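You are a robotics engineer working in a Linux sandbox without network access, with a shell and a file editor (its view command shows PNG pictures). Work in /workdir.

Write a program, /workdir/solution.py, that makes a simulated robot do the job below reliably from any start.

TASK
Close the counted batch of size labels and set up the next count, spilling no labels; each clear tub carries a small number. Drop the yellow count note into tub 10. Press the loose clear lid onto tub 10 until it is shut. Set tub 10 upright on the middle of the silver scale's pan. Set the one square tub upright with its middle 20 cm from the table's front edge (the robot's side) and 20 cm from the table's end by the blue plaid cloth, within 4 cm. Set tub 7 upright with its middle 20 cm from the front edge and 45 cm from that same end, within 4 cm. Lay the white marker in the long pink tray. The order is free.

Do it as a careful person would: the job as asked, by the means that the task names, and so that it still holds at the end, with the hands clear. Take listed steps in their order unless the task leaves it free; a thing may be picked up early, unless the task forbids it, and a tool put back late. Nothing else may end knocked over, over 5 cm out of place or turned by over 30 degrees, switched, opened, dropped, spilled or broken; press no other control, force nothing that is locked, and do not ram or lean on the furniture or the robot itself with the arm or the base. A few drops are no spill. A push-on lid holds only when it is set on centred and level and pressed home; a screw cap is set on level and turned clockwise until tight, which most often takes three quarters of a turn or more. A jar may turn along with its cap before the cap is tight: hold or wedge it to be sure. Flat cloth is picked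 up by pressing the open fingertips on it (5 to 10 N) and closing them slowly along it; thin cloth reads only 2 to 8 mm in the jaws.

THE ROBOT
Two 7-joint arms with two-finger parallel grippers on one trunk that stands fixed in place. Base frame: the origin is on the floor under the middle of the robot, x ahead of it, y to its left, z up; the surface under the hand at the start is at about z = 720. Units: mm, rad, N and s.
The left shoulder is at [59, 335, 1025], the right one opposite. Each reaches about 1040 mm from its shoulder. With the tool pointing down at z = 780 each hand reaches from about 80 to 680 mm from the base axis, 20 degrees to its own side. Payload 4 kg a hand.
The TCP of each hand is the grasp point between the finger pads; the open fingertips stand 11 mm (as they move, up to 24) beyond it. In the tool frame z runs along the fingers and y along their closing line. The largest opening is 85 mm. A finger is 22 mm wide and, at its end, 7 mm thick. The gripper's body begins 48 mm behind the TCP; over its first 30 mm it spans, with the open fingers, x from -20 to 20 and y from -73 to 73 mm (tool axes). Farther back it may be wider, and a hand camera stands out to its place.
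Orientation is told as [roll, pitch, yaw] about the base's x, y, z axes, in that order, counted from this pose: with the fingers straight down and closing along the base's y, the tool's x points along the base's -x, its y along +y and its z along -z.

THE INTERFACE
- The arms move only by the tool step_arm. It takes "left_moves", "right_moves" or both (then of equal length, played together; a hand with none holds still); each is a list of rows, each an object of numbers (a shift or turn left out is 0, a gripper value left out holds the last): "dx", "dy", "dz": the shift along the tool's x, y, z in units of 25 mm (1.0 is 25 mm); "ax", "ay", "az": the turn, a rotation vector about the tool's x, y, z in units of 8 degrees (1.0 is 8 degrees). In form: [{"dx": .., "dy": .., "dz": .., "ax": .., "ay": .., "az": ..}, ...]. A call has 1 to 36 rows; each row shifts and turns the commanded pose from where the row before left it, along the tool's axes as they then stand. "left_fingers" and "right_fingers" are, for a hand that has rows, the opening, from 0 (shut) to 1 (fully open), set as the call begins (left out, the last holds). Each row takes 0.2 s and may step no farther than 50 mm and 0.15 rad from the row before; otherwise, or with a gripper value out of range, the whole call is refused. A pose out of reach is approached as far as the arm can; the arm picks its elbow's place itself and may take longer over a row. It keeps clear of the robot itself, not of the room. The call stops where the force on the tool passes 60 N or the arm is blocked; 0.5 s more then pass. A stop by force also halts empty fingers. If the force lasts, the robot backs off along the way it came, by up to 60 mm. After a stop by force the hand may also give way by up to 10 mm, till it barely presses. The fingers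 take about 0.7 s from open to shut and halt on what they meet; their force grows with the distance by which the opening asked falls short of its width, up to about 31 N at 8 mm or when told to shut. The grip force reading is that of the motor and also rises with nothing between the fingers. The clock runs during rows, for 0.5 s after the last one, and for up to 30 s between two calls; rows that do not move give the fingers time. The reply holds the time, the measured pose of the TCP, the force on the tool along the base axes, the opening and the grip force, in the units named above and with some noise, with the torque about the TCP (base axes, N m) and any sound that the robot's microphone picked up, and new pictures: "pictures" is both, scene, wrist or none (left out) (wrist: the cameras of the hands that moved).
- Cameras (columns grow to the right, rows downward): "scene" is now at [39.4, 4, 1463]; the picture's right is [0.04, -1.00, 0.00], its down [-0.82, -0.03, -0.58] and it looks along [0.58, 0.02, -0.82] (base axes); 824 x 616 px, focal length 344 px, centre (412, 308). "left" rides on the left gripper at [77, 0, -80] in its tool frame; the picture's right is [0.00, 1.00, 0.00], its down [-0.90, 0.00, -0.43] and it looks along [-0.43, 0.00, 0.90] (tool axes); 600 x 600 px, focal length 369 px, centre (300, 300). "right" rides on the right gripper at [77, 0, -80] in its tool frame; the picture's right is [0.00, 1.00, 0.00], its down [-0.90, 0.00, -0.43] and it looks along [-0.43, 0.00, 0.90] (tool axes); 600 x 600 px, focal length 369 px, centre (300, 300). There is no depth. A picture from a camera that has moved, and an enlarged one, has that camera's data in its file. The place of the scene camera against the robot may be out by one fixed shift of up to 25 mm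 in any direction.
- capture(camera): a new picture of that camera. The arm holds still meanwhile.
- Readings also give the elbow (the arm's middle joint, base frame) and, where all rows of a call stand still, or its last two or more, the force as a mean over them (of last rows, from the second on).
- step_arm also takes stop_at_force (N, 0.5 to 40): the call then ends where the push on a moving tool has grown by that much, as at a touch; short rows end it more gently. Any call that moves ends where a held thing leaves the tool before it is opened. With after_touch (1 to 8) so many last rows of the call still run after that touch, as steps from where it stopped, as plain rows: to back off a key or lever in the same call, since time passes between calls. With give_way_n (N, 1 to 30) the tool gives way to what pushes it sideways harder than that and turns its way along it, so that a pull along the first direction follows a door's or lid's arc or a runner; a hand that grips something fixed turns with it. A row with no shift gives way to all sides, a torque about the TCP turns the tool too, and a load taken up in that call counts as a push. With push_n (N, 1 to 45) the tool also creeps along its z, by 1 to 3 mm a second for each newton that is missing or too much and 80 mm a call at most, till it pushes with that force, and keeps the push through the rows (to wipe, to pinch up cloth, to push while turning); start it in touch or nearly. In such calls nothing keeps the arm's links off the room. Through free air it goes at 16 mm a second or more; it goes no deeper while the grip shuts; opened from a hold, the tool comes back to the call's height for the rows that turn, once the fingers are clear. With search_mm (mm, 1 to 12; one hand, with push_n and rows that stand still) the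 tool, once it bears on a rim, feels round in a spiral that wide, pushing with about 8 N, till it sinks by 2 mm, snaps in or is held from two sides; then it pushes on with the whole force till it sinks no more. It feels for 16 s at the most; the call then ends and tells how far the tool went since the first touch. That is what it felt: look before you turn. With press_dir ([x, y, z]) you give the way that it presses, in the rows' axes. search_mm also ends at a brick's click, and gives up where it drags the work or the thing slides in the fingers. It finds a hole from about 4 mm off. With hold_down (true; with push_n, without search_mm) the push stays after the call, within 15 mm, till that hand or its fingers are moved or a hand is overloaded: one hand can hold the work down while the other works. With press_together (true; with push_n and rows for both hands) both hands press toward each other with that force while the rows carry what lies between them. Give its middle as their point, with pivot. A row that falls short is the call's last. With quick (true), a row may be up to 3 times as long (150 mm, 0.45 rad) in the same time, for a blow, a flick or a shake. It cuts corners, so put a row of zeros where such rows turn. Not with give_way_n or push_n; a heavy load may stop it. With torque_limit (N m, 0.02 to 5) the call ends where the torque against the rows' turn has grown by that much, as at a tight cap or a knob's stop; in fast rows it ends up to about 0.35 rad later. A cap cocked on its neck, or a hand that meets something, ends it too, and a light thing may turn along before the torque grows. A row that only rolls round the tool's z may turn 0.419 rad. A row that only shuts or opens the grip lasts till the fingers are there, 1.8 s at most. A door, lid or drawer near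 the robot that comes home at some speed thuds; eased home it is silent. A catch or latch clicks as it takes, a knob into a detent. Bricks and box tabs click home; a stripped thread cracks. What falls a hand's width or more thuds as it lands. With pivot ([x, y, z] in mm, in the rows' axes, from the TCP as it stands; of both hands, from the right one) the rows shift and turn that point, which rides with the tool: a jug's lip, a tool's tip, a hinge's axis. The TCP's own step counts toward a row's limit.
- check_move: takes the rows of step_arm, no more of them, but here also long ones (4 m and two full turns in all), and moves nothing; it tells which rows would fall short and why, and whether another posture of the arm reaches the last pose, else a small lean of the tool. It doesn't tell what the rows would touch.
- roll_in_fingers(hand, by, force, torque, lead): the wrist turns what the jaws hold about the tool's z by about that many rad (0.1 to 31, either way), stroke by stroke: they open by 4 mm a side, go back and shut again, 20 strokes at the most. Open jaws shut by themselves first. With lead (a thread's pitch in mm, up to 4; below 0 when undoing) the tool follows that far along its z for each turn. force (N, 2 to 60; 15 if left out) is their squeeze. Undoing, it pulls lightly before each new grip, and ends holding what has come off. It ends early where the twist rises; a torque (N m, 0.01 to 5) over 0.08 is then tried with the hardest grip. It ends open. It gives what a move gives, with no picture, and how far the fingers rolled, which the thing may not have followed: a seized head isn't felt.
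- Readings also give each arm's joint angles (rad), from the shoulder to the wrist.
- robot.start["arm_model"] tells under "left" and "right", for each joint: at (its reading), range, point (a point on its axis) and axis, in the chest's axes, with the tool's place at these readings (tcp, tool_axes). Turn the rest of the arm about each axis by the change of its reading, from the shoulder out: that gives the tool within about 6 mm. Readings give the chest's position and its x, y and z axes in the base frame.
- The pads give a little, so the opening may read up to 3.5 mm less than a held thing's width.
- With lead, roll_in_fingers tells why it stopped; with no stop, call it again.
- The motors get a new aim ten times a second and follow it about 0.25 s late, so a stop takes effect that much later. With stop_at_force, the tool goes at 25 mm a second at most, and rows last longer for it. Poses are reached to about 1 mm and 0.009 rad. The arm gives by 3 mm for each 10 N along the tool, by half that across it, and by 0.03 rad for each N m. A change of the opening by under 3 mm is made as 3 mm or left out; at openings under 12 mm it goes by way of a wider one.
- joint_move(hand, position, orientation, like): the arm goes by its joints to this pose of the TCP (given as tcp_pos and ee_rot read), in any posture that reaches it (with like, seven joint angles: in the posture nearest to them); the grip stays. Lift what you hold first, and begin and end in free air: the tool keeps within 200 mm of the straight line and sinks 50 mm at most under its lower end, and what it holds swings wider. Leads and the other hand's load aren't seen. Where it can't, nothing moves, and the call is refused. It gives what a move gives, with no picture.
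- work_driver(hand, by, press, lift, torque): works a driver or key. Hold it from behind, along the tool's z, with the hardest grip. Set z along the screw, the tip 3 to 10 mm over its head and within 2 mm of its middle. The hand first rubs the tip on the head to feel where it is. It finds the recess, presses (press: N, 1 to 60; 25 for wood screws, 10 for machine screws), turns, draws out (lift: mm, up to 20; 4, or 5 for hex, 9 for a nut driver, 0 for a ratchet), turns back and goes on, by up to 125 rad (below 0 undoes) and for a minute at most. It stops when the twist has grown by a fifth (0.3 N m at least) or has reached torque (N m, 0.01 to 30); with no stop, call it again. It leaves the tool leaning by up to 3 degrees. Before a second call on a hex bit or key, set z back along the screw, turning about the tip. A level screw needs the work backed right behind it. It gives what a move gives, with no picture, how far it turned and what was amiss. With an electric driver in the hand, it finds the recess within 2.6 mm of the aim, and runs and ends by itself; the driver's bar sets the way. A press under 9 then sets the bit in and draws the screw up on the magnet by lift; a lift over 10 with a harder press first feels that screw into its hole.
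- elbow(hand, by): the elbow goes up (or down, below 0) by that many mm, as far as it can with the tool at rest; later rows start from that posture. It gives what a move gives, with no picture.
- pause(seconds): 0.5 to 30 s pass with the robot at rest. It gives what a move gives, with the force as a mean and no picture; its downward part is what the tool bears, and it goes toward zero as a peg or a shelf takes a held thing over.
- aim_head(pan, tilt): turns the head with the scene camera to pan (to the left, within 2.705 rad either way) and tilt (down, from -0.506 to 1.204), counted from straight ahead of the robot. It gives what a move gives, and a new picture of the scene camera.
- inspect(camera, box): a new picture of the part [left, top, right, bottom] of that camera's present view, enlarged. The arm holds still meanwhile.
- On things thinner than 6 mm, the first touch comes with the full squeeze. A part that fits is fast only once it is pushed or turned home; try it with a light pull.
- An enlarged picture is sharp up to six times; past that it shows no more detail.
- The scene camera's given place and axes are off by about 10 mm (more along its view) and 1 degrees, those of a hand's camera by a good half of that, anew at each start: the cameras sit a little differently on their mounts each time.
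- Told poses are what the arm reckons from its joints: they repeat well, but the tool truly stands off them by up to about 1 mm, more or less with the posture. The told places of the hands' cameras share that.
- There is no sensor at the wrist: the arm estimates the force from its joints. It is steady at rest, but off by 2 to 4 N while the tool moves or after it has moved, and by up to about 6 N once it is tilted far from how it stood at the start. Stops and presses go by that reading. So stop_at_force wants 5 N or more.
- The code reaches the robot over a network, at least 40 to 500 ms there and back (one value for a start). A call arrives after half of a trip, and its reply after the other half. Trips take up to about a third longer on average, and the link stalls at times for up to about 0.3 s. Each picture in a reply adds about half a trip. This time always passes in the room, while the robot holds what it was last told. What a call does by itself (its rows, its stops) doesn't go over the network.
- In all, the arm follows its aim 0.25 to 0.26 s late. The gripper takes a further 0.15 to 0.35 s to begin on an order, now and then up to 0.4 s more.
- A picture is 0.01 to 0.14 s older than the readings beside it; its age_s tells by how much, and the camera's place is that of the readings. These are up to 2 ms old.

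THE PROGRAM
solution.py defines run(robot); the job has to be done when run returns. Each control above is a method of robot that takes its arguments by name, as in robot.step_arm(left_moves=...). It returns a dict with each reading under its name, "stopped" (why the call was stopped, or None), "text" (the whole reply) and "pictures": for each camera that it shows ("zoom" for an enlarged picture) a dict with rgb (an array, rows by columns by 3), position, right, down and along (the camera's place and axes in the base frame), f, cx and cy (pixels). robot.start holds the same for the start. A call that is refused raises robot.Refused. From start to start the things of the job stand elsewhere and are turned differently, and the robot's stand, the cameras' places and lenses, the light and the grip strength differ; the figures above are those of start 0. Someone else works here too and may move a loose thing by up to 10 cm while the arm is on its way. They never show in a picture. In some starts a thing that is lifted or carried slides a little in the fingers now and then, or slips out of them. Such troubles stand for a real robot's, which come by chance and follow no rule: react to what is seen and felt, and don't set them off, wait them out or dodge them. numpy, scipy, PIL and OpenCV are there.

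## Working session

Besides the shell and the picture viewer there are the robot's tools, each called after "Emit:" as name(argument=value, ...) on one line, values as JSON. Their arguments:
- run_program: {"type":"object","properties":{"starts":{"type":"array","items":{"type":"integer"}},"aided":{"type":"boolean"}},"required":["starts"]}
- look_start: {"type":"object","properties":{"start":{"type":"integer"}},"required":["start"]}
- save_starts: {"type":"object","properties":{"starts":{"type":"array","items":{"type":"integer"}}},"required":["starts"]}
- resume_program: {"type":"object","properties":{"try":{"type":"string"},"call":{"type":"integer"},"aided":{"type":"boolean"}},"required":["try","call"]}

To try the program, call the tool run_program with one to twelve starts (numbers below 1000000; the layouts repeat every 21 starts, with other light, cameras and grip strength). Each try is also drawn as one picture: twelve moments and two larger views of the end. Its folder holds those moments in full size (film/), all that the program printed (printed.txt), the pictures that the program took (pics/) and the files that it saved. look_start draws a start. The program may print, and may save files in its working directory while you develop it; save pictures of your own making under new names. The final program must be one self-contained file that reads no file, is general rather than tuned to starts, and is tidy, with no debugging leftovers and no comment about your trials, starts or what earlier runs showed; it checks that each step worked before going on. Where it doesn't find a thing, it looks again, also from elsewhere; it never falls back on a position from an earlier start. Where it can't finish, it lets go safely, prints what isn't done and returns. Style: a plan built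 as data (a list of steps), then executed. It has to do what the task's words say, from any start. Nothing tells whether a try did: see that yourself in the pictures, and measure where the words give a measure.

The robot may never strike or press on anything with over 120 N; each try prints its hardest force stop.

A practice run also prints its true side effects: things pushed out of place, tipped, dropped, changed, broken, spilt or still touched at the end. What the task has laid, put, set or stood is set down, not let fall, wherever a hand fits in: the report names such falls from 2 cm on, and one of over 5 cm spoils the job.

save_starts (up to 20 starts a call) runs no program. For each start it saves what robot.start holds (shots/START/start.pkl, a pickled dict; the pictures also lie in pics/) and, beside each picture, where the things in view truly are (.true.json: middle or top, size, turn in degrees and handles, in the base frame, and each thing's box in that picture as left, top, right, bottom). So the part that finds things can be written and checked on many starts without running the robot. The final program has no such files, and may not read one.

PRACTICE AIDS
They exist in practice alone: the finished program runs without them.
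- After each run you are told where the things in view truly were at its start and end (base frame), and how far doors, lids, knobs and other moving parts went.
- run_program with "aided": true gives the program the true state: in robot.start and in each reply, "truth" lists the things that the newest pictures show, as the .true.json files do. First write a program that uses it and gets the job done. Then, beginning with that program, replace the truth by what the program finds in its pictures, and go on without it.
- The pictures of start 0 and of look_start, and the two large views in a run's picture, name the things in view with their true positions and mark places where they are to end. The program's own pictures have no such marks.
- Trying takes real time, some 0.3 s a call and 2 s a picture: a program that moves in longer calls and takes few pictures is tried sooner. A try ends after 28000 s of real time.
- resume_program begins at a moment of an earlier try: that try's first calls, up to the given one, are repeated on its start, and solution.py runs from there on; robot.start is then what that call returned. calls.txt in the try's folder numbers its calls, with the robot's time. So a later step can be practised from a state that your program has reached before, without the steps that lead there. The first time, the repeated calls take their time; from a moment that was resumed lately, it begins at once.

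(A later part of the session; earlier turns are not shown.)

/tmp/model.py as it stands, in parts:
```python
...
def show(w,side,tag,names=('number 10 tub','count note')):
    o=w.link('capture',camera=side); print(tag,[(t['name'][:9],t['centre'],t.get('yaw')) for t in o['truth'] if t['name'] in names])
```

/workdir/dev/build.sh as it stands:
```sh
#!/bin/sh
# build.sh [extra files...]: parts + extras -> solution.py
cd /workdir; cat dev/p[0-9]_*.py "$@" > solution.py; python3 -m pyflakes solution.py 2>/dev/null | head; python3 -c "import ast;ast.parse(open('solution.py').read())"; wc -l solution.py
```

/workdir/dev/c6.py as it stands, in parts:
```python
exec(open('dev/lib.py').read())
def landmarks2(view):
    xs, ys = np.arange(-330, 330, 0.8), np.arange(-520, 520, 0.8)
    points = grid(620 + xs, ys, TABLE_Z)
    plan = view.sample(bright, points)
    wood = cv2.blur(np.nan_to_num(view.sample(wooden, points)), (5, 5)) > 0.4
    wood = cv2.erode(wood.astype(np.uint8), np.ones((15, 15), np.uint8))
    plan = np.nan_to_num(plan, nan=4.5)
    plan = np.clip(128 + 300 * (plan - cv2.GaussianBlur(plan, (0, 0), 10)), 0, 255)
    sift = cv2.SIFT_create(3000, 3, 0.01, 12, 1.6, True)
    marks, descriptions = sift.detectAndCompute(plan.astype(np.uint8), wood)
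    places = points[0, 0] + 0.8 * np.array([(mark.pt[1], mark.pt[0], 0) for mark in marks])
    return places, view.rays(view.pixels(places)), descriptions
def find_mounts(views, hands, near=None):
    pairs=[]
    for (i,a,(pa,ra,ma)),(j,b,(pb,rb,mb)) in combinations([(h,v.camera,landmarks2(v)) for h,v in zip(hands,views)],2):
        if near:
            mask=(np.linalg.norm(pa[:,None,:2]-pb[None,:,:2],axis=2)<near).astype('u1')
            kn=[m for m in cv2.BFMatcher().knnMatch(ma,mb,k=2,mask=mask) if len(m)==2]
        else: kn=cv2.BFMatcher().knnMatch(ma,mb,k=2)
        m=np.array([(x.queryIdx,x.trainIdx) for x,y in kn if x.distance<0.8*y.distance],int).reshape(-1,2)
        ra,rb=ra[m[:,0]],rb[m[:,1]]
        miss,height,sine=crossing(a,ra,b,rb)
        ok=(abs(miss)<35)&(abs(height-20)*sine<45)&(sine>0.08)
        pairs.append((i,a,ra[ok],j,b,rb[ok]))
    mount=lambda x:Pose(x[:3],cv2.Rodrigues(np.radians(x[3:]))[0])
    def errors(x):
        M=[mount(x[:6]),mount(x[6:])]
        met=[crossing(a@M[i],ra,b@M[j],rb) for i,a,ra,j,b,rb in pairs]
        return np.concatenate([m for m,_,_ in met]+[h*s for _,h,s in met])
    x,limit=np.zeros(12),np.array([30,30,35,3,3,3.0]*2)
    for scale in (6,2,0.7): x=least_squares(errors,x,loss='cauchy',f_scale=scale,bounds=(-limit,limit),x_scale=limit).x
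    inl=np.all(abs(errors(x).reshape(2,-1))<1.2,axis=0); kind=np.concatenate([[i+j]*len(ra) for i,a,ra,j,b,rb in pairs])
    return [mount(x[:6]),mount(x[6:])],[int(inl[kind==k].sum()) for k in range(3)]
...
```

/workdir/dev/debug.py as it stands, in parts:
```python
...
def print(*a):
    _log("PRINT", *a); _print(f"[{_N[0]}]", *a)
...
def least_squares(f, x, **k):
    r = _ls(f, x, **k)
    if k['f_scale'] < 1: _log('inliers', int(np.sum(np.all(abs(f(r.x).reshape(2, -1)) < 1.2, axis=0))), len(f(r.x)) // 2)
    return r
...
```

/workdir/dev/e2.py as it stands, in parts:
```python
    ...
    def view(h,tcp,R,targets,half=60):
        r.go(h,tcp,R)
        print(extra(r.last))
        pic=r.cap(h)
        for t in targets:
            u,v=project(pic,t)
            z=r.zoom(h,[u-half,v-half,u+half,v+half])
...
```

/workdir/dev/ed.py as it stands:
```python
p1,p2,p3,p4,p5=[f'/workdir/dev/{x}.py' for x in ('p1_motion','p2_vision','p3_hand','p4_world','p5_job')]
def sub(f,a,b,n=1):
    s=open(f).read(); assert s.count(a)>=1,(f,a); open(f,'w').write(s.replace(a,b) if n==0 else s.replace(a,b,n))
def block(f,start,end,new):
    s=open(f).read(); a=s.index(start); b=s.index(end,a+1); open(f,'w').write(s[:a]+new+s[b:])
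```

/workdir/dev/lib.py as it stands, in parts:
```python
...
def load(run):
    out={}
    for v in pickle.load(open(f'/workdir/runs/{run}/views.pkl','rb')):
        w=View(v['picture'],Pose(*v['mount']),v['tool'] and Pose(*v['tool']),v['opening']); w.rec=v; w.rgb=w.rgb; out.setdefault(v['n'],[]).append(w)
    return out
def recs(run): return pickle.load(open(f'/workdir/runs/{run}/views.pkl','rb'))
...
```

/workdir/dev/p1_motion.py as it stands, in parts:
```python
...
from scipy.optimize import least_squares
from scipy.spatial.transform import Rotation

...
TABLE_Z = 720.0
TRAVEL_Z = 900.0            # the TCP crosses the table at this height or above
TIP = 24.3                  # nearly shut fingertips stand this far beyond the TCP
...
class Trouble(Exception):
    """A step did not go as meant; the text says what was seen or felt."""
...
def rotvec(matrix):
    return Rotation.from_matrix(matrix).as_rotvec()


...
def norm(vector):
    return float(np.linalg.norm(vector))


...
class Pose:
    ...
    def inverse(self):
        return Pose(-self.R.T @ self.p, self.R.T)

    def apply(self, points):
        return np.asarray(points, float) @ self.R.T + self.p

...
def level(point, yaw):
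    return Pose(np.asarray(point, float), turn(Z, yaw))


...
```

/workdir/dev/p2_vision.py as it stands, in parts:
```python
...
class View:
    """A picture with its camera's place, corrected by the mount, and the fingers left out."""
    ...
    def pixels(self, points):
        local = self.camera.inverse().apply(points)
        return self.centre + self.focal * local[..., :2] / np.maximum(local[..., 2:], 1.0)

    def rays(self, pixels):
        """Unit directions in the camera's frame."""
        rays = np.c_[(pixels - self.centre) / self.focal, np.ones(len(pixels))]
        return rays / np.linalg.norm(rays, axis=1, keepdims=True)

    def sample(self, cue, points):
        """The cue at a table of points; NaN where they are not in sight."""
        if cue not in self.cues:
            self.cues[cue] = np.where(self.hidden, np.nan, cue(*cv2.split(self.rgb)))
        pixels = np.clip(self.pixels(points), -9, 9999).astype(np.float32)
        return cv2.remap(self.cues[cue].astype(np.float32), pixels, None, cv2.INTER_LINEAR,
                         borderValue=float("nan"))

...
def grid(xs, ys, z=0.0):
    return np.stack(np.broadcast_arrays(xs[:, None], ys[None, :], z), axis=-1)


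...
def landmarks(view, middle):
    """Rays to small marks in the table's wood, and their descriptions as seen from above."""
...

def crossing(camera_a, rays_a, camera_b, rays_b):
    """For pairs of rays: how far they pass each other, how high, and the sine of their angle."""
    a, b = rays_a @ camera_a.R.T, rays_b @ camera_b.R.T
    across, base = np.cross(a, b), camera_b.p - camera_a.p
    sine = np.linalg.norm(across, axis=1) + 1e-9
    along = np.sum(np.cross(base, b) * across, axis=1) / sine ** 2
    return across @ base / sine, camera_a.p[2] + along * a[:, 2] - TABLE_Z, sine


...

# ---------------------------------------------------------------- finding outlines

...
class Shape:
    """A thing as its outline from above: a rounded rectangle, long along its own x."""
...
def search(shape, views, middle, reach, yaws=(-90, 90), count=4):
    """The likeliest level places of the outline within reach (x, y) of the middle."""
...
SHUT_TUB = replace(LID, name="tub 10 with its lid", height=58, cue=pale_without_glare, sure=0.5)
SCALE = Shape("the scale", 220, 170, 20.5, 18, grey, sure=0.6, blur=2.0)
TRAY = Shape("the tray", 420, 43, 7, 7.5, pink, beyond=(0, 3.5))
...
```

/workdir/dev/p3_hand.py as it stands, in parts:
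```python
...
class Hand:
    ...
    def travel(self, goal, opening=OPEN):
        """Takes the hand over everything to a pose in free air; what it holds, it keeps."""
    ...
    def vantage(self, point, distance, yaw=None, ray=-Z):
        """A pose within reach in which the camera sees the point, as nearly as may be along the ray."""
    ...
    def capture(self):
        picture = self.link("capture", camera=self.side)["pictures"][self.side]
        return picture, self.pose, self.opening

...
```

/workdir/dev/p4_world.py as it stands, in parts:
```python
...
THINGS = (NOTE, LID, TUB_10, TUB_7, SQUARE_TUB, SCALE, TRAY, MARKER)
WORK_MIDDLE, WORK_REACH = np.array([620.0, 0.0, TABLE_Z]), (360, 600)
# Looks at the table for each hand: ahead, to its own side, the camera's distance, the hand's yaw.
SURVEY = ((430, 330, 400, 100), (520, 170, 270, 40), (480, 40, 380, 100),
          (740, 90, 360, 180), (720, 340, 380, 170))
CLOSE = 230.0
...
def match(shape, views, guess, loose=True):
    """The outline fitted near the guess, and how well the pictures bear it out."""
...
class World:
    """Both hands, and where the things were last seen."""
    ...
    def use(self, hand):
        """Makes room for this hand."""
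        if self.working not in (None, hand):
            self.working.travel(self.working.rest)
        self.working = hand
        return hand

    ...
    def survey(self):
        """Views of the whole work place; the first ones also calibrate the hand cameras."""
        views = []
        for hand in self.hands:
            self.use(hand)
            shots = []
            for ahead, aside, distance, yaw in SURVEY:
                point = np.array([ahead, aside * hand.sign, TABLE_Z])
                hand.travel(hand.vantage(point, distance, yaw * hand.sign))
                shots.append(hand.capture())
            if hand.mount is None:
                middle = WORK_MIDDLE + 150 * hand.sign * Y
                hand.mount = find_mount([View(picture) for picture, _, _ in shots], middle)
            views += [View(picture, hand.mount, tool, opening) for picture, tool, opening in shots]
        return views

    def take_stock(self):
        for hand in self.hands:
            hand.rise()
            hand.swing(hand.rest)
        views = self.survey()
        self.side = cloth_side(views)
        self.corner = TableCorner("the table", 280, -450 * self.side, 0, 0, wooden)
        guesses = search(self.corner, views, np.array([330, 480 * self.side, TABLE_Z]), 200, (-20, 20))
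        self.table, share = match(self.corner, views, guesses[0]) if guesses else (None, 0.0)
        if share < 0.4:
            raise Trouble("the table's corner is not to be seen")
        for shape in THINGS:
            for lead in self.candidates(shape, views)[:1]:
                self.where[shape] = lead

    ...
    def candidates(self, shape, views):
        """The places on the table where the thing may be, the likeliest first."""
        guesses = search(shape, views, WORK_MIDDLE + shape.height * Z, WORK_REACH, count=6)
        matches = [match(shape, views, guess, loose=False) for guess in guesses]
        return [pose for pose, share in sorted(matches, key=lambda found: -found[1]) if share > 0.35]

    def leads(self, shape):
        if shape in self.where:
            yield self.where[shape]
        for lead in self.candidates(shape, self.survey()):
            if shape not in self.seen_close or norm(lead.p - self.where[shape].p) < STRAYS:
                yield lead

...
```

```bash
cd /workdir; python3 - <<'E'
exec(open('dev/ed.py').read())
block(p2,'def landmarks','def crossing','''def landmarks(view):
    """Small marks in the table's wood: their rough places, the rays to them, and their looks."""
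    points = grid(*(np.arange(WORK_MIDDLE[k] - WORK_REACH[k], WORK_MIDDLE[k] + WORK_REACH[k], 0.8)
                    for k in range(2)), TABLE_Z)
    wood = cv2.blur(np.nan_to_num(view.sample(wooden, points)), (5, 5)) > 0.4
    wood = cv2.erode(wood.astype(np.uint8), np.ones((15, 15), np.uint8))
    plan = np.nan_to_num(view.sample(bright, points), nan=4.5)
    plan = np.clip(128 + 300 * (plan - cv2.GaussianBlur(plan, (0, 0), 10)), 0, 255)
    sift = cv2.SIFT_create(3000, 3, 0.01, 12, 1.6, True)
    marks, looks = sift.detectAndCompute(plan.astype(np.uint8), wood)
    if not marks:
        return np.zeros((0, 3)), np.zeros((0, 3)), np.zeros((0, 128), np.float32)
    places = points[0, 0] + 0.8 * np.array([(mark.pt[1], mark.pt[0], 0) for mark in marks])
    return places, view.rays(view.pixels(places)), looks


def shared_marks(marks_a, marks_b):
    """The rays, from each of two views, to the marks that both show."""
    (places_a, rays_a, looks_a), (places_b, rays_b, looks_b) = marks_a, marks_b
    near = (cdist(places_a, places_b) < 70).astype(np.uint8)
    rivals = cv2.BFMatcher().knnMatch(looks_a, looks_b, k=2, mask=near) if near.any() else []
    best = [two[0] for two in rivals if len(two) == 2 and two[0].distance < 0.8 * two[1].distance]
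    return rays_a[[pair.queryIdx for pair in best]], rays_b[[pair.trainIdx for pair in best]]


''')
block(p2,'def find_mount','# ---------------------------------------------------------------- finding outlines','''def find_mounts(views, owners):
    """How each hand camera (owner 0 or 1) sits against its told place, from marks that views share."""
    marks = [landmarks(view) for view in views]
    pairs = []
    for a, b in combinations(range(len(views)), 2):
        rays_a, rays_b = shared_marks(marks[a], marks[b])
        miss, height, sine = crossing(views[a].camera, rays_a, views[b].camera, rays_b)
        likely = (abs(miss) < 35) & (abs(height - 20) * sine < 45) & (sine > 0.08)
        pairs.append((a, rays_a[likely], b, rays_b[likely]))

    def mounts(x):
        return [Pose(own[:3], cv2.Rodrigues(np.radians(own[3:]))[0]) for own in x.reshape(2, 6)]

    def errors(x):
        both = mounts(x)
        cameras = [view.camera @ both[owner] for view, owner in zip(views, owners)]
        met = [crossing(cameras[a], rays_a, cameras[b], rays_b) for a, rays_a, b, rays_b in pairs]
        return np.concatenate([miss for miss, _, _ in met] + [h * s for _, h, s in met])

    x, limit = np.zeros(12), np.array([30.0, 30.0, 35.0, 3.0, 3.0, 3.0] * 2)
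    for scale in (6, 2, 0.7):
        x = least_squares(errors, x, loss="cauchy", f_scale=scale, bounds=(-limit, limit),
                          x_scale=limit).x
    agree = np.all(abs(errors(x).reshape(2, -1)) < 1.2, axis=0)
    seen_by = np.array([(owners[a], owners[b]) for a, rays, b, _ in pairs for _ in rays])
    if min(np.sum(np.any(seen_by[agree] == owner, axis=1)) for owner in range(2)) < 40:
        raise Trouble("the hand cameras' pictures do not agree with each other")
    return mounts(x)


''')
sub(p1,'from scipy.spatial.transform','from scipy.spatial.distance import cdist\nfrom scipy.spatial.transform')
sub(p4,'WORK_MIDDLE, WORK_REACH = np.array([620.0, 0.0, TABLE_Z]), (360, 600)\n','')
sub(p1,'TRAVEL_Z = 900.0','WORK_MIDDLE, WORK_REACH = np.array([620.0, 0.0, TABLE_Z]), (360, 600)\nTRAVEL_Z = 900.0')
sub(p4,'''SURVEY = ((430, 330, 400, 100), (520, 170, 270, 40), (480, 40, 380, 100),
          (740, 90, 360, 180), (720, 340, 380, 170))''','''SURVEY = ((430, 330, 400, 100), (520, 170, 270, 40), (480, 40, 380, 100),
          (620, -50, 270, 140), (740, 90, 360, 180), (720, 340, 380, 170))''')
block(p4,'        views = []\n        for hand in self.hands:\n            self.use(hand)','    def take_stock','''        shots = []
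        for hand, (ahead, aside, distance, yaw) in product(self.hands, SURVEY):
            point = np.array([ahead, aside * hand.sign, TABLE_Z])
            self.use(hand).travel(hand.vantage(point, distance, yaw * hand.sign))
            shots.append((hand, *hand.capture()))
        if self.hands[0].mount is None:
            self.hands[0].mount, self.hands[1].mount = find_mounts(
                [View(shot[1]) for shot in shots], [self.hands.index(shot[0]) for shot in shots])
        return [View(picture, hand.mount, tool, opening) for hand, picture, tool, opening in shots]

''')
block(p4,'        """The places on the table where','    def leads','''        """The places on the table where the thing may be, the clearer and nearer ones first."""
        guesses = search(shape, views, WORK_MIDDLE + shape.height * Z, WORK_REACH, count=8)
        matches = [match(shape, views, guess, loose=False) for guess in guesses
                   if min(self.from_edges(guess.p)) > -20]
        matches = [(pose, share) for pose, share in matches if share > 0.35]
        matches.sort(key=lambda found: norm(found[0].p[:2]) / 2000 - found[1])
        return [pose for pose, _ in matches[:5]]

''')
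open(p4,'a').write('''
    def from_edges(self, point):
        """How far a point lies from the table's front edge, and from its end by the cloth."""
        return self.table.inverse().apply(point)[:2] * (1, -self.side)
''')
sub(p2,'Shape("the scale", 220, 170, 20.5, 18,','Shape("the scale", 219.5, 169, 20, 17.5,')
E
python3 - <<'E'
exec(open('/workdir/dev/lib.py').read())
for run in ('021_start4','021_start17'):
    R=recs(run); t=time.time(); M=find_mounts([View(v['picture']) for v in R[:10]],[0]*5+[1]*5); print([np.r_[m.p,np.degrees(rotvec(m.R))] for m in M],time.time()-t)
    s=pickle.load(open('/workdir/shots/4/start.pkl','rb'))
    class Rb: start=s; Refused=Exception
    w=World(Rb); w.table=level((280+50*(run[-1]=='4'),450 if run[-1]=='4' else 550,720),0)
    V=[View(v['picture'],M[k//5],Pose(*v['tool']),v['opening']) for k,v in enumerate(R[:10])]
    for sh in THINGS: print(sh.name,[p.p[:2].round().tolist() for p in w.candidates(sh,V)])
E
dev/build.sh dev/debug.py
```

```text
[array([-7.24, -6.81, -4.99,  0.44,  0.43,  0.42]), array([ 0.04,  0.61, -1.  , -0.21, -0.28, -0.45])] 4.657072067260742
the note [[541.0, 209.0]]
the lid [[501.0, -171.0], [529.0, -171.0], [475.0, -196.0], [475.0, -171.0], [475.0, -145.0]]
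tub 10 [[564.0, 4.0], [882.0, 158.0], [538.0, -22.0], [541.0, 4.0], [596.0, 5.0]]
tub 7 [[828.0, -135.0], [885.0, 156.0], [563.0, -0.0], [862.0, -141.0], [788.0, 171.0]]
the square tub [[749.0, 156.0], [720.0, 156.0], [905.0, 152.0], [778.0, 156.0], [749.0, 188.0]]
the scale [[470.0, -351.0], [445.0, -326.0], [497.0, -326.0], [526.0, -351.0], [445.0, -375.0]]
the tray [[626.0, -286.0], [626.0, -326.0], [626.0, -357.0], [626.0, -261.0], [626.0, -235.0]]
the marker [[727.0, -52.0]]
[array([ 9.28,  5.64, 12.62, -0.13, -0.64,  0.64]), array([ 2.67,  1.79, -5.08,  0.05,  0.28,  0.31])] 4.719547986984253
the note [[489.0, 310.0]]
the lid [[450.0, -70.0], [478.0, -70.0], [427.0, -70.0], [425.0, -96.0], [476.0, -96.0]]
tub 10 [[441.0, 95.0], [832.0, 255.0], [438.0, 64.0], [443.0, 122.0], [734.0, 258.0]]
tub 7 [[779.0, -35.0], [439.0, 93.0], [839.0, 255.0], [808.0, -40.0], [801.0, -65.0]]
the square tub [[699.0, 257.0], [856.0, 255.0], [470.0, 93.0], [673.0, 257.0], [730.0, 257.0]]
the scale [[421.0, -250.0], [446.0, -224.0], [395.0, -225.0], [480.0, -250.0], [446.0, -275.0]]
the tray [[576.0, -185.0], [576.0, -225.0], [576.0, -161.0], [576.0, -131.0], [576.0, -254.0]]
the marker [[677.0, 48.0], [824.0, 554.0]]
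1511 solution.py
```

Emit:
run_program(starts=[4,17,1,2,5,6], aided=true)

```text
start 4: the program ran to its end; ended at 455 s after 251 calls; force stops 0; side effects: none; picture: runs/033_start4/film.png
truly, at the start (base frame, mm): count note middle [540.0, 210.0, 721.0], its own corners [[511.0, 223.0, 722.0], [526.0, 182.0, 722.0], [569.0, 197.0, 720.0], [554.0, 238.0, 720.0]], 100% lying open; number 10 tub middle [564.0, 5.0, 749.0], turned 91.0 degrees; kitchen scale pan top [488.0, -350.0, 738.0], turned -90.0 degrees; marker pen middle [734.0, -42.0, 727.0], turned -37.0 degrees; pen tray top [625.0, -285.0, 724.0], turned -90.0 degrees; number 7 tub middle [828.0, -134.0, 742.0], turned -101.0 degrees; square number 8 tub middle [750.0, 156.0, 756.0], turned -90.0 degrees; tub lid middle [500.0, -170.0, 723.0], turned -90.0 degrees; kitchen scale middle [470.0, -350.0, 729.0], turned -90.0 degrees; kitchen scale tare button middle [384.0, -405.0, 739.0], slid to -0.0 (shut 0.0, open 2.0); long pink tray middle [625.0, -285.0, 725.0], turned -90.0 degrees; xxxl size label middle [692.0, 132.0, 728.0], its own corners [[698.0, 144.0, 730.0], [686.0, 143.0, 725.0], [685.0, 120.0, 726.0], [698.0, 120.0, 733.0]], 100% lying open; count slip middle [626.0, -103.0, 724.0], its own corners [[615.0, -95.0, 725.0], [620.0, -116.0, 725.0], [638.0, -112.0, 725.0], [633.0, -90.0, 725.0]], 100% lying open; xxxl size label middle [698.0, 124.0, 729.0], its own corners [[694.0, 137.0, 727.0], [707.0, 135.0, 731.0], [703.0, 111.0, 731.0], [690.0, 113.0, 728.0]], 100% lying open; xxxl size label middle [700.0, 164.0, 729.0], its own corners [[709.0, 174.0, 730.0], [695.0, 177.0, 729.0], [691.0, 153.0, 728.0], [704.0, 151.0, 730.0]], 100% lying open; xxl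 size label middle [701.0, 148.0, 727.0], its own corners [[703.0, 134.0, 726.0], [690.0, 140.0, 725.0], [699.0, 162.0, 728.0], [712.0, 156.0, 728.0]], 100% lying open
truly, at the end (base frame, mm): count note middle [527.0, -370.0, 758.0], its own corners [[554.0, -383.0, 750.0], [519.0, -397.0, 772.0], [498.0, -357.0, 764.0], [534.0, -343.0, 742.0]], 98% lying open; number 10 tub middle [489.0, -353.0, 767.0], turned 88.0 degrees; kitchen scale pan top [488.0, -350.0, 738.0], turned -90.0 degrees; marker pen middle [626.0, -286.0, 731.0], turned 0.0 degrees; pen tray top [625.0, -285.0, 724.0], turned -90.0 degrees; number 7 tub middle [530.0, 0.0, 742.0], turned -100.0 degrees; square number 8 tub middle [529.0, 251.0, 756.0], turned -90.0 degrees; tub lid middle [489.0, -353.0, 795.0], turned -91.0 degrees; kitchen scale tare button middle [384.0, -405.0, 739.0], slid to -0.0 (shut 0.0, open 2.0); kitchen scale middle [470.0, -350.0, 729.0], turned -90.0 degrees; xxxl size label middle [494.0, 300.0, 728.0], its own corners [[484.0, 309.0, 726.0], [481.0, 296.0, 728.0], [504.0, 291.0, 729.0], [507.0, 305.0, 728.0]], 100% lying open; xxxl size label middle [511.0, 305.0, 729.0], its own corners [[498.0, 311.0, 729.0], [500.0, 297.0, 730.0], [524.0, 299.0, 728.0], [522.0, 313.0, 727.0]], 100% lying open; xxxl size label middle [477.0, 287.0, 727.0], its own corners [[482.0, 300.0, 725.0], [468.0, 298.0, 725.0], [472.0, 274.0, 727.0], [486.0, 277.0, 728.0]], 100% lying open; xxxl size label middle [507.0, 291.0, 730.0], its own corners [[520.0, 290.0, 729.0], [512.0, 278.0, 729.0], [493.0, 292.0, 731.0], [501.0, 304.0, 731.0]], 100% lying open; xxxl size label middle [483.0, 282.0, 730.0], its own corners [[486.0, 268.0, 731.0], [496.0, 278.0, 732.0], [480.0, 295.0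, 727.0], [470.0, 285.0, 728.0]], 100% lying open; xxxl size label middle [499.0, 292.0, 726.0], its own corners [[487.0, 299.0, 726.0], [487.0, 285.0, 726.0], [510.0, 284.0, 726.0], [511.0, 298.0, 726.0]], 100% lying open
truly, parts that move: kitchen scale tare button slides from 0 (shut) to 2 (open) mm: -0 at the start, -0 to -0 on the way, -0 at the end
[251] All steps are done.
calls 251 cpu 34

start 17: the program ran to its end; ended at 481 s after 256 calls; force stops 0; side effects: none; picture: runs/033_start17/film.png
truly, at the start (base frame, mm): count note middle [490.0, 310.0, 721.0], its own corners [[461.0, 323.0, 722.0], [476.0, 282.0, 722.0], [519.0, 297.0, 720.0], [504.0, 338.0, 720.0]], 100% lying open; number 10 tub middle [440.0, 94.0, 749.0], turned -5.0 degrees; kitchen scale pan top [438.0, -250.0, 738.0], turned -90.0 degrees; marker pen middle [684.0, 58.0, 727.0], turned -37.0 degrees; pen tray top [576.0, -185.0, 724.0], turned -90.0 degrees; number 7 tub middle [778.0, -34.0, 742.0], turned -101.0 degrees; square number 8 tub middle [699.0, 257.0, 756.0], turned -90.0 degrees; tub lid middle [450.0, -70.0, 723.0], turned -90.0 degrees; kitchen scale middle [420.0, -250.0, 729.0], turned -90.0 degrees; long pink tray middle [576.0, -185.0, 725.0], turned -90.0 degrees; kitchen scale tare button middle [334.0, -305.0, 739.0], slid to -0.0 (shut 0.0, open 2.0); count slip middle [577.0, -3.0, 724.0], its own corners [[565.0, 5.0, 725.0], [570.0, -16.0, 725.0], [588.0, -11.0, 725.0], [583.0, 10.0, 725.0]], 100% lying open; tape tag middle [633.0, 10.0, 721.0], turned -72.0 degrees; xxxl size label middle [642.0, 232.0, 728.0], its own corners [[648.0, 244.0, 730.0], [636.0, 244.0, 725.0], [635.0, 220.0, 726.0], [648.0, 220.0,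 733.0]], 100% lying open; filled mailing bag middle [670.0, -363.0, 765.0]; xxxl size label middle [648.0, 224.0, 729.0], its own corners [[644.0, 237.0, 727.0], [657.0, 235.0, 731.0], [653.0, 211.0, 731.0], [640.0, 213.0, 728.0]], 100% lying open
truly, at the end (base frame, mm): count note middle [409.0, -290.0, 767.0], its own corners [[401.0, -272.0, 742.0], [421.0, -264.0, 781.0], [418.0, -308.0, 791.0], [399.0, -316.0, 753.0]], 50% lying open; number 10 tub middle [437.0, -249.0, 767.0], turned 1.0 degrees; kitchen scale pan top [438.0, -250.0, 738.0], turned -90.0 degrees; marker pen middle [576.0, -189.0, 731.0], turned 0.0 degrees; pen tray top [572.0, -185.0, 724.0], turned -90.0 degrees; number 7 tub middle [479.0, 100.0, 742.0], turned -101.0 degrees; square number 8 tub middle [482.0, 347.0, 756.0], turned -90.0 degrees; xxxl size label middle [440.0, 350.0, 750.0], its own corners [[432.0, 338.0, 751.0], [426.0, 351.0, 751.0], [448.0, 361.0, 749.0], [453.0, 348.0, 750.0]], 100% lying open; xxxl size label middle [446.0, 397.0, 728.0], its own corners [[436.0, 406.0, 726.0], [433.0, 393.0, 728.0], [457.0, 388.0, 729.0], [459.0, 402.0, 728.0]], 100% lying open; xxxl size label middle [464.0, 402.0, 729.0], its own corners [[452.0, 409.0, 729.0], [452.0, 395.0, 730.0], [476.0, 396.0, 728.0], [476.0, 410.0, 727.0]], 100% lying open; xxxl size label middle [459.0, 388.0, 730.0], its own corners [[473.0, 388.0, 729.0], [465.0, 376.0, 729.0], [445.0, 389.0, 731.0], [453.0, 401.0, 732.0]], 100% lying open; xxxl size label middle [430.0, 384.0, 726.0], its own corners [[434.0, 397.0, 725.0], [421.0, 394.0, 725.0], [425.0, 371.0, 727.0], [439.0, 374.0, 728.0]], 100% lying open; xxxl size label middle [436.0, 378.0, 730.0], its own corners [[440.0, 365.0, 731.0], [450.0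, 375.0, 732.0], [432.0, 391.0, 728.0], [423.0, 381.0, 728.0]], 100% lying open; xxxl size label middle [483.0, 398.0, 730.0], its own corners [[494.0, 407.0, 728.0], [481.0, 411.0, 726.0], [472.0, 389.0, 731.0], [485.0, 385.0, 734.0]], 100% lying open; xxxl size label middle [451.0, 389.0, 726.0], its own corners [[439.0, 396.0, 726.0], [439.0, 382.0, 726.0], [463.0, 382.0, 726.0], [463.0, 396.0, 726.0]], 100% lying open; xxxl size label middle [470.0, 391.0, 727.0], its own corners [[467.0, 377.0, 728.0], [480.0, 381.0, 727.0], [474.0, 404.0, 727.0], [461.0, 400.0, 728.0]], 100% lying open
truly, parts that move: kitchen scale tare button slides from 0 (shut) to 2 (open) mm: -0 at the start, -0 to -0 on the way, -0 at the end
[256] All steps are done.
calls 256 cpu 35

start 1: the program ran to its end; ended at 427 s after 213 calls; force stops 0; side effects: count note on the floor; picture: runs/033_start1/film.png
truly, at the start (base frame, mm): count note middle [540.0, 310.0, 721.0], its own corners [[511.0, 323.0, 722.0], [526.0, 282.0, 722.0], [569.0, 297.0, 720.0], [554.0, 338.0, 720.0]], 100% lying open; number 10 tub middle [482.0, 89.0, 749.0], turned 14.0 degrees; kitchen scale pan top [488.0, -250.0, 738.0], turned -90.0 degrees; marker pen middle [734.0, 58.0, 727.0], turned -37.0 degrees; pen tray top [625.0, -185.0, 724.0], turned -90.0 degrees; number 7 tub middle [828.0, -34.0, 742.0], turned -101.0 degrees; square number 8 tub middle [750.0, 256.0, 756.0], turned -90.0 degrees; tub lid middle [500.0, -70.0, 723.0], turned -90.0 degrees; kitchen scale middle [470.0, -250.0, 729.0], turned -90.0 degrees; kitchen scale tare button middle [384.0, -305.0, 739.0], slid to -0.0 (shut 0.0, open 2.0); long pink tray middle [625.0, -185.0, 725.0],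 turned -90.0 degrees; count slip middle [626.0, -3.0, 724.0], its own corners [[615.0, 5.0, 725.0], [620.0, -16.0, 725.0], [638.0, -12.0, 725.0], [633.0, 10.0, 725.0]], 100% lying open; tape tag middle [683.0, 10.0, 721.0], turned -72.0 degrees
truly, at the end (base frame, mm): count note middle [444.0, 508.0, 1.0], its own corners [[428.0, 481.0, 0.0], [416.0, 523.0, 1.0], [460.0, 536.0, 0.0], [472.0, 494.0, 0.0]], 100% lying open; number 10 tub middle [482.0, 89.0, 749.0], turned 14.0 degrees; kitchen scale pan top [488.0, -250.0, 738.0], turned -90.0 degrees; marker pen middle [622.0, -188.0, 731.0], turned 0.0 degrees; pen tray top [621.0, -185.0, 724.0], turned -91.0 degrees; number 7 tub middle [828.0, -34.0, 742.0], turned -101.0 degrees; square number 8 tub middle [530.0, 377.0, 756.0], turned -90.0 degrees; xxxl size label middle [486.0, 407.0, 730.0], its own corners [[489.0, 393.0, 731.0], [499.0, 403.0, 732.0], [482.0, 420.0, 728.0], [472.0, 410.0, 728.0]], 100% lying open; xxxl size label middle [513.0, 431.0, 729.0], its own corners [[501.0, 437.0, 729.0], [501.0, 423.0, 730.0], [525.0, 424.0, 728.0], [524.0, 438.0, 727.0]], 100% lying open; xxxl size label middle [531.0, 427.0, 730.0], its own corners [[543.0, 435.0, 729.0], [531.0, 441.0, 726.0], [520.0, 420.0, 730.0], [532.0, 414.0, 733.0]], 100% lying open; xxxl size label middle [518.0, 405.0, 731.0], its own corners [[504.0, 407.0, 731.0], [513.0, 418.0, 732.0], [531.0, 403.0, 730.0], [523.0, 392.0, 729.0]], 100% lying open; xxxl size label middle [490.0, 378.0, 731.0], its own corners [[483.0, 367.0, 732.0], [477.0, 379.0, 732.0], [498.0, 390.0, 730.0], [504.0, 377.0, 730.0]], 100% lying open; xxxl size label middle [508.0, 390.0, 729.0], its own corners [[511.0, 404.0, 730.0], [498.0, 399.0, 732.0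], [506.0, 377.0, 729.0], [519.0, 381.0, 727.0]], 100% lying open; xxxl size label middle [498.0, 364.0, 729.0], its own corners [[506.0, 353.0, 728.0], [512.0, 365.0, 728.0], [490.0, 376.0, 730.0], [484.0, 363.0, 731.0]], 100% lying open; xxxl size label middle [472.0, 352.0, 728.0], its own corners [[479.0, 364.0, 729.0], [466.0, 364.0, 725.0], [466.0, 340.0, 726.0], [478.0, 340.0, 732.0]], 100% lying open; xxxl size label middle [517.0, 377.0, 728.0], its own corners [[504.0, 374.0, 732.0], [513.0, 364.0, 730.0], [530.0, 380.0, 725.0], [521.0, 390.0, 728.0]], 100% lying open
truly, parts that move: kitchen scale tare button slides from 0 (shut) to 2 (open) mm: -0 at the start, -0 to -0 on the way, -0 at the end
[95] drop the note into tub 10: the note is not to be seen
[159] set tub 7 in its place: the place for tub 7 is taken
[200] drop the note into tub 10: the note is not to be seen
[211] set tub 7 in its place: the place for tub 7 is taken
[213] Not done: drop the note into tub 10.
[213] Not done: press the lid onto tub 10.
[213] Not done: set tub 10 on the scale.
[213] Not done: set tub 7 in its place.
calls 213 cpu 38

start 2: the program ran to its end; ended at 548 s after 304 calls; force stops 0; side effects: none; picture: runs/033_start2/film.png
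truly, at the start (base frame, mm): count note middle [540.0, 260.0, 721.0], its own corners [[511.0, 273.0, 722.0], [526.0, 232.0, 722.0], [569.0, 247.0, 720.0], [554.0, 288.0, 720.0]], 100% lying open; number 10 tub middle [502.0, 44.0, 749.0], turned 12.0 degrees; kitchen scale pan top [488.0, -300.0, 738.0], turned -90.0 degrees; marker pen middle [734.0, 8.0, 727.0], turned -37.0 degrees; pen tray top [616.0, -240.0, 724.0], turned -90.0 degrees; number 7 tub middle [828.0, -84.0, 742.0], turned -101.0 degrees; square number 8 tub middle [750.0, 206.0, 756.0], turned -90.0 degrees; tub lid middle [500.0, -120.0, 723.0], turned -90.0 degrees; kitchen scale middle [470.0, -300.0, 729.0], turned -90.0 degrees; kitchen scale tare button middle [384.0, -355.0, 739.0], slid to -0.0 (shut 0.0, open 2.0); long pink tray middle [616.0, -240.0, 725.0], turned -90.0 degrees; count slip middle [616.0, -58.0, 724.0], its own corners [[604.0, -50.0, 725.0], [610.0, -71.0, 725.0], [627.0, -67.0, 725.0], [622.0, -45.0, 725.0]], 100% lying open
truly, at the end (base frame, mm): count note middle [513.0, -258.0, 759.0], its own corners [[498.0, -280.0, 742.0], [497.0, -236.0, 742.0], [529.0, -235.0, 775.0], [530.0, -279.0, 775.0]], 76% lying open; number 10 tub middle [486.0, -300.0, 767.0], turned -2.0 degrees; kitchen scale pan top [488.0, -300.0, 738.0], turned -90.0 degrees; marker pen middle [616.0, -240.0, 731.0], turned 0.0 degrees; pen tray top [616.0, -240.0, 724.0], turned -90.0 degrees; number 7 tub middle [530.0, 50.0, 742.0], turned -101.0 degrees; square number 8 tub middle [530.0, 299.0, 756.0], turned -90.0 degrees; tub lid middle [486.0, -300.0, 795.0], turned 180.0 degrees; kitchen scale tare button middle [384.0, -355.0, 739.0], slid to -0.0 (shut 0.0, open 2.0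); xxxl size label middle [495.0, 348.0, 728.0], its own corners [[485.0, 358.0, 726.0], [482.0, 344.0, 727.0], [505.0, 339.0, 729.0], [508.0, 353.0, 728.0]], 100% lying open; xxxl size label middle [513.0, 353.0, 729.0], its own corners [[500.0, 360.0, 729.0], [501.0, 346.0, 730.0], [525.0, 347.0, 728.0], [524.0, 361.0, 727.0]], 100% lying open; xxxl size label middle [479.0, 335.0, 727.0], its own corners [[483.0, 348.0, 725.0], [470.0, 346.0, 725.0], [474.0, 322.0, 727.0], [488.0, 325.0, 728.0]], 100% lying open; xxxl size label middle [485.0, 330.0, 730.0], its own corners [[489.0, 316.0, 731.0], [498.0, 327.0, 732.0], [481.0, 343.0, 728.0], [472.0, 332.0, 728.0]], 100% lying open; xxxl size label middle [508.0, 339.0, 730.0], its own corners [[522.0, 339.0, 729.0], [514.0, 327.0, 729.0], [494.0, 340.0, 731.0], [502.0, 352.0, 732.0]], 100% lying open; xxxl size label middle [532.0, 350.0, 730.0], its own corners [[543.0, 358.0, 728.0], [530.0, 363.0, 726.0], [520.0, 341.0, 730.0], [533.0, 336.0, 734.0]], 100% lying open; xxxl size label middle [542.0, 354.0, 729.0], its own corners [[553.0, 363.0, 727.0], [555.0, 350.0, 732.0], [532.0, 345.0, 730.0], [529.0, 358.0, 725.0]], 100% lying open
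truly, parts that move: kitchen scale tare button slides from 0 (shut) to 2 (open) mm: -0 at the start, -0 to -0 on the way, -0 at the end
[304] All steps are done.
calls 304 cpu 42

start 5: the program ran to its end; ended at 717 s after 379 calls; force stops 0; side effects: none; picture: runs/033_start5/film.png
truly, at the start (base frame, mm): count note middle [540.0, 210.0, 721.0], its own corners [[511.0, 223.0, 722.0], [526.0, 182.0, 722.0], [569.0, 197.0, 720.0], [554.0, 238.0, 720.0]], 100% lying open; number 10 tub middle [495.0, -28.0, 749.0], turned -91.0 degrees; kitchen scale pan top [488.0, -350.0, 738.0], turned -90.0 degrees; marker pen middle [734.0, -42.0, 727.0], turned -37.0 degrees; pen tray top [625.0, -285.0, 724.0], turned -90.0 degrees; number 7 tub middle [828.0, -134.0, 742.0], turned -101.0 degrees; square number 8 tub middle [750.0, 156.0, 756.0], turned -90.0 degrees; kitchen scale middle [470.0, -350.0, 729.0], turned -90.0 degrees; tub lid middle [500.0, -170.0, 723.0], turned -90.0 degrees; kitchen scale tare button middle [384.0, -405.0, 739.0], slid to -0.0 (shut 0.0, open 2.0); long pink tray middle [625.0, -285.0, 725.0], turned -90.0 degrees; count slip middle [626.0, -103.0, 724.0], its own corners [[615.0, -95.0, 725.0], [620.0, -116.0, 725.0], [638.0, -112.0, 725.0], [633.0, -90.0, 725.0]], 100% lying open; xxxl size label middle [692.0, 132.0, 728.0], its own corners [[698.0, 144.0, 730.0], [686.0, 143.0, 725.0], [685.0, 120.0, 726.0], [698.0, 120.0, 733.0]], 100% lying open; xxxl size label middle [698.0, 124.0, 729.0], its own corners [[694.0, 137.0, 727.0], [707.0, 135.0, 731.0], [703.0, 111.0, 731.0], [690.0, 113.0, 728.0]], 100% lying open; xxxl size label middle [700.0, 164.0, 729.0], its own corners [[709.0, 174.0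, 730.0], [695.0, 177.0, 729.0], [691.0, 153.0, 728.0], [704.0, 151.0, 730.0]], 100% lying open; xxxl size label middle [707.0, 158.0, 731.0], its own corners [[699.0, 147.0, 732.0], [693.0, 159.0, 732.0], [715.0, 169.0, 730.0], [721.0, 156.0, 730.0]], 100% lying open
truly, at the end (base frame, mm): count note middle [523.0, -343.0, 744.0], its own corners [[510.0, -371.0, 745.0], [494.0, -330.0, 742.0], [537.0, -314.0, 743.0], [552.0, -355.0, 742.0]], 100% lying open; number 10 tub middle [488.0, -353.0, 767.0], turned -90.0 degrees; kitchen scale pan top [488.0, -350.0, 738.0], turned -90.0 degrees; marker pen middle [626.0, -286.0, 731.0], turned 0.0 degrees; pen tray top [625.0, -285.0, 724.0], turned -90.0 degrees; number 7 tub middle [531.0, -1.0, 742.0], turned -101.0 degrees; square number 8 tub middle [750.0, 156.0, 756.0], turned -90.0 degrees; tub lid middle [488.0, -353.0, 795.0], turned -90.0 degrees; kitchen scale tare button middle [384.0, -405.0, 739.0], slid to -0.0 (shut 0.0, open 2.0); kitchen scale middle [470.0, -350.0, 729.0], turned -90.0 degrees; filled mailing bag middle [720.0, -463.0, 765.0]
truly, parts that move: kitchen scale tare button slides from 0 (shut) to 2 (open) mm: -0 at the start, -0 to -0 on the way, -0 at the end
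[235] set the square tub in its place: no hand can bring the square tub to its place
[374] set the square tub in its place: no hand can bring the square tub to its place
[379] Not done: set the square tub in its place.
calls 379 cpu 50

start 6: the program ran to its end; ended at 591 s after 298 calls; force stops 0; side effects: none; picture: runs/033_start6/film.png
truly, at the start (base frame, mm): count note middle [540.0, 260.0, 721.0], its own corners [[511.0, 273.0, 722.0], [526.0, 232.0, 722.0], [569.0, 247.0, 720.0], [554.0, 288.0, 720.0]], 100% lying open; number 10 tub middle [474.0, 54.0, 749.0], turned -67.0 degrees; kitchen scale pan top [488.0, -300.0, 738.0], turned -90.0 degrees; marker pen middle [734.0, 8.0, 727.0], turned -37.0 degrees; pen tray top [626.0, -235.0, 724.0], turned -90.0 degrees; number 7 tub middle [828.0, -84.0, 742.0], turned -101.0 degrees; square number 8 tub middle [749.0, 207.0, 756.0], turned -90.0 degrees; xxxl size label middle [692.0, 182.0, 728.0], its own corners [[698.0, 194.0, 730.0], [686.0, 194.0, 725.0], [685.0, 170.0, 726.0], [698.0, 170.0, 733.0]], 100% lying open; xxxl size label middle [700.0, 214.0, 729.0], its own corners [[709.0, 224.0, 730.0], [695.0, 227.0, 729.0], [691.0, 203.0, 728.0], [704.0, 201.0, 730.0]], 100% lying open; xxxl size label middle [698.0, 174.0, 729.0], its own corners [[694.0, 187.0, 727.0], [707.0, 185.0, 731.0], [703.0, 161.0, 731.0], [690.0, 163.0, 728.0]], 100% lying open; xxxl size label middle [699.0, 176.0, 728.0], its own corners [[709.0, 167.0, 730.0], [712.0, 181.0, 730.0], [690.0, 186.0, 725.0], [687.0, 172.0, 725.0]], 100% lying open; xxl size label middle [701.0, 198.0, 727.0], its own corners [[703.0, 184.0, 726.0], [690.0, 190.0, 725.0], [699.0, 212.0, 728.0], [712.0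, 206.0, 728.0]], 100% lying open; xxxl size label middle [707.0, 208.0, 731.0], its own corners [[699.0, 197.0, 732.0], [693.0, 210.0, 732.0], [715.0, 219.0, 730.0], [721.0, 206.0, 730.0]], 100% lying open; xxxl size label middle [697.0, 243.0, 727.0], its own corners [[703.0, 256.0, 725.0], [689.0, 254.0, 725.0], [692.0, 230.0, 727.0], [706.0, 232.0, 728.0]], 100% lying open; xxxl size label middle [705.0, 236.0, 730.0], its own corners [[709.0, 222.0, 731.0], [718.0, 232.0, 733.0], [702.0, 249.0, 728.0], [692.0, 239.0, 728.0]], 100% lying open; xxxl size label middle [711.0, 207.0, 732.0], its own corners [[698.0, 205.0, 733.0], [707.0, 194.0, 734.0], [725.0, 210.0, 730.0], [715.0, 221.0, 731.0]], 100% lying open
truly, at the end (base frame, mm): count note middle [506.0, -340.0, 764.0], its own corners [[528.0, -335.0, 742.0], [484.0, -335.0, 742.0], [484.0, -345.0, 787.0], [528.0, -344.0, 787.0]], 30% lying open; number 10 tub middle [489.0, -299.0, 767.0], turned -89.0 degrees; kitchen scale pan top [488.0, -300.0, 738.0], turned -90.0 degrees; marker pen middle [626.0, -238.0, 731.0], turned 0.0 degrees; pen tray top [626.0, -235.0, 724.0], turned -90.0 degrees; number 7 tub middle [530.0, 49.0, 742.0], turned -100.0 degrees; square number 8 tub middle [530.0, 299.0, 756.0], turned -90.0 degrees; tub lid middle [489.0, -299.0, 795.0], turned -90.0 degrees; kitchen scale tare button middle [384.0, -355.0, 739.0], slid to -0.0 (shut 0.0, open 2.0); xxxl size label middle [512.0, 354.0, 729.0], its own corners [[499.0, 360.0, 730.0], [500.0, 346.0, 730.0], [524.0, 347.0, 728.0], [523.0, 361.0, 727.0]], 100% lying open; xxxl size label middle [498.0, 345.0, 727.0], its own corners [[510.0, 338.0, 728.0], [498.0, 331.0, 727.0], [486.0, 351.0, 726.0], [498.0, 359.0, 726.0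]], 100% lying open; xxxl size label middle [477.0, 335.0, 727.0], its own corners [[482.0, 348.0, 725.0], [468.0, 346.0, 725.0], [473.0, 322.0, 727.0], [486.0, 325.0, 728.0]], 100% lying open; xxxl size label middle [507.0, 341.0, 730.0], its own corners [[521.0, 340.0, 729.0], [513.0, 329.0, 729.0], [493.0, 342.0, 731.0], [501.0, 354.0, 732.0]], 100% lying open; xxxl size label middle [485.0, 330.0, 730.0], its own corners [[488.0, 317.0, 731.0], [498.0, 326.0, 732.0], [482.0, 343.0, 728.0], [472.0, 334.0, 728.0]], 100% lying open; xxxl size label middle [531.0, 350.0, 730.0], its own corners [[541.0, 359.0, 728.0], [528.0, 363.0, 725.0], [521.0, 341.0, 731.0], [534.0, 337.0, 734.0]], 100% lying open; xxxl size label middle [493.0, 327.0, 729.0], its own corners [[503.0, 317.0, 729.0], [507.0, 330.0, 730.0], [484.0, 337.0, 728.0], [480.0, 324.0, 729.0]], 100% lying open
truly, parts that move: kitchen scale tare button slides from 0 (shut) to 2 (open) mm: -0 at the start, -0 to -0 on the way, -0 at the end
[298] All steps are done.
calls 298 cpu 41
```

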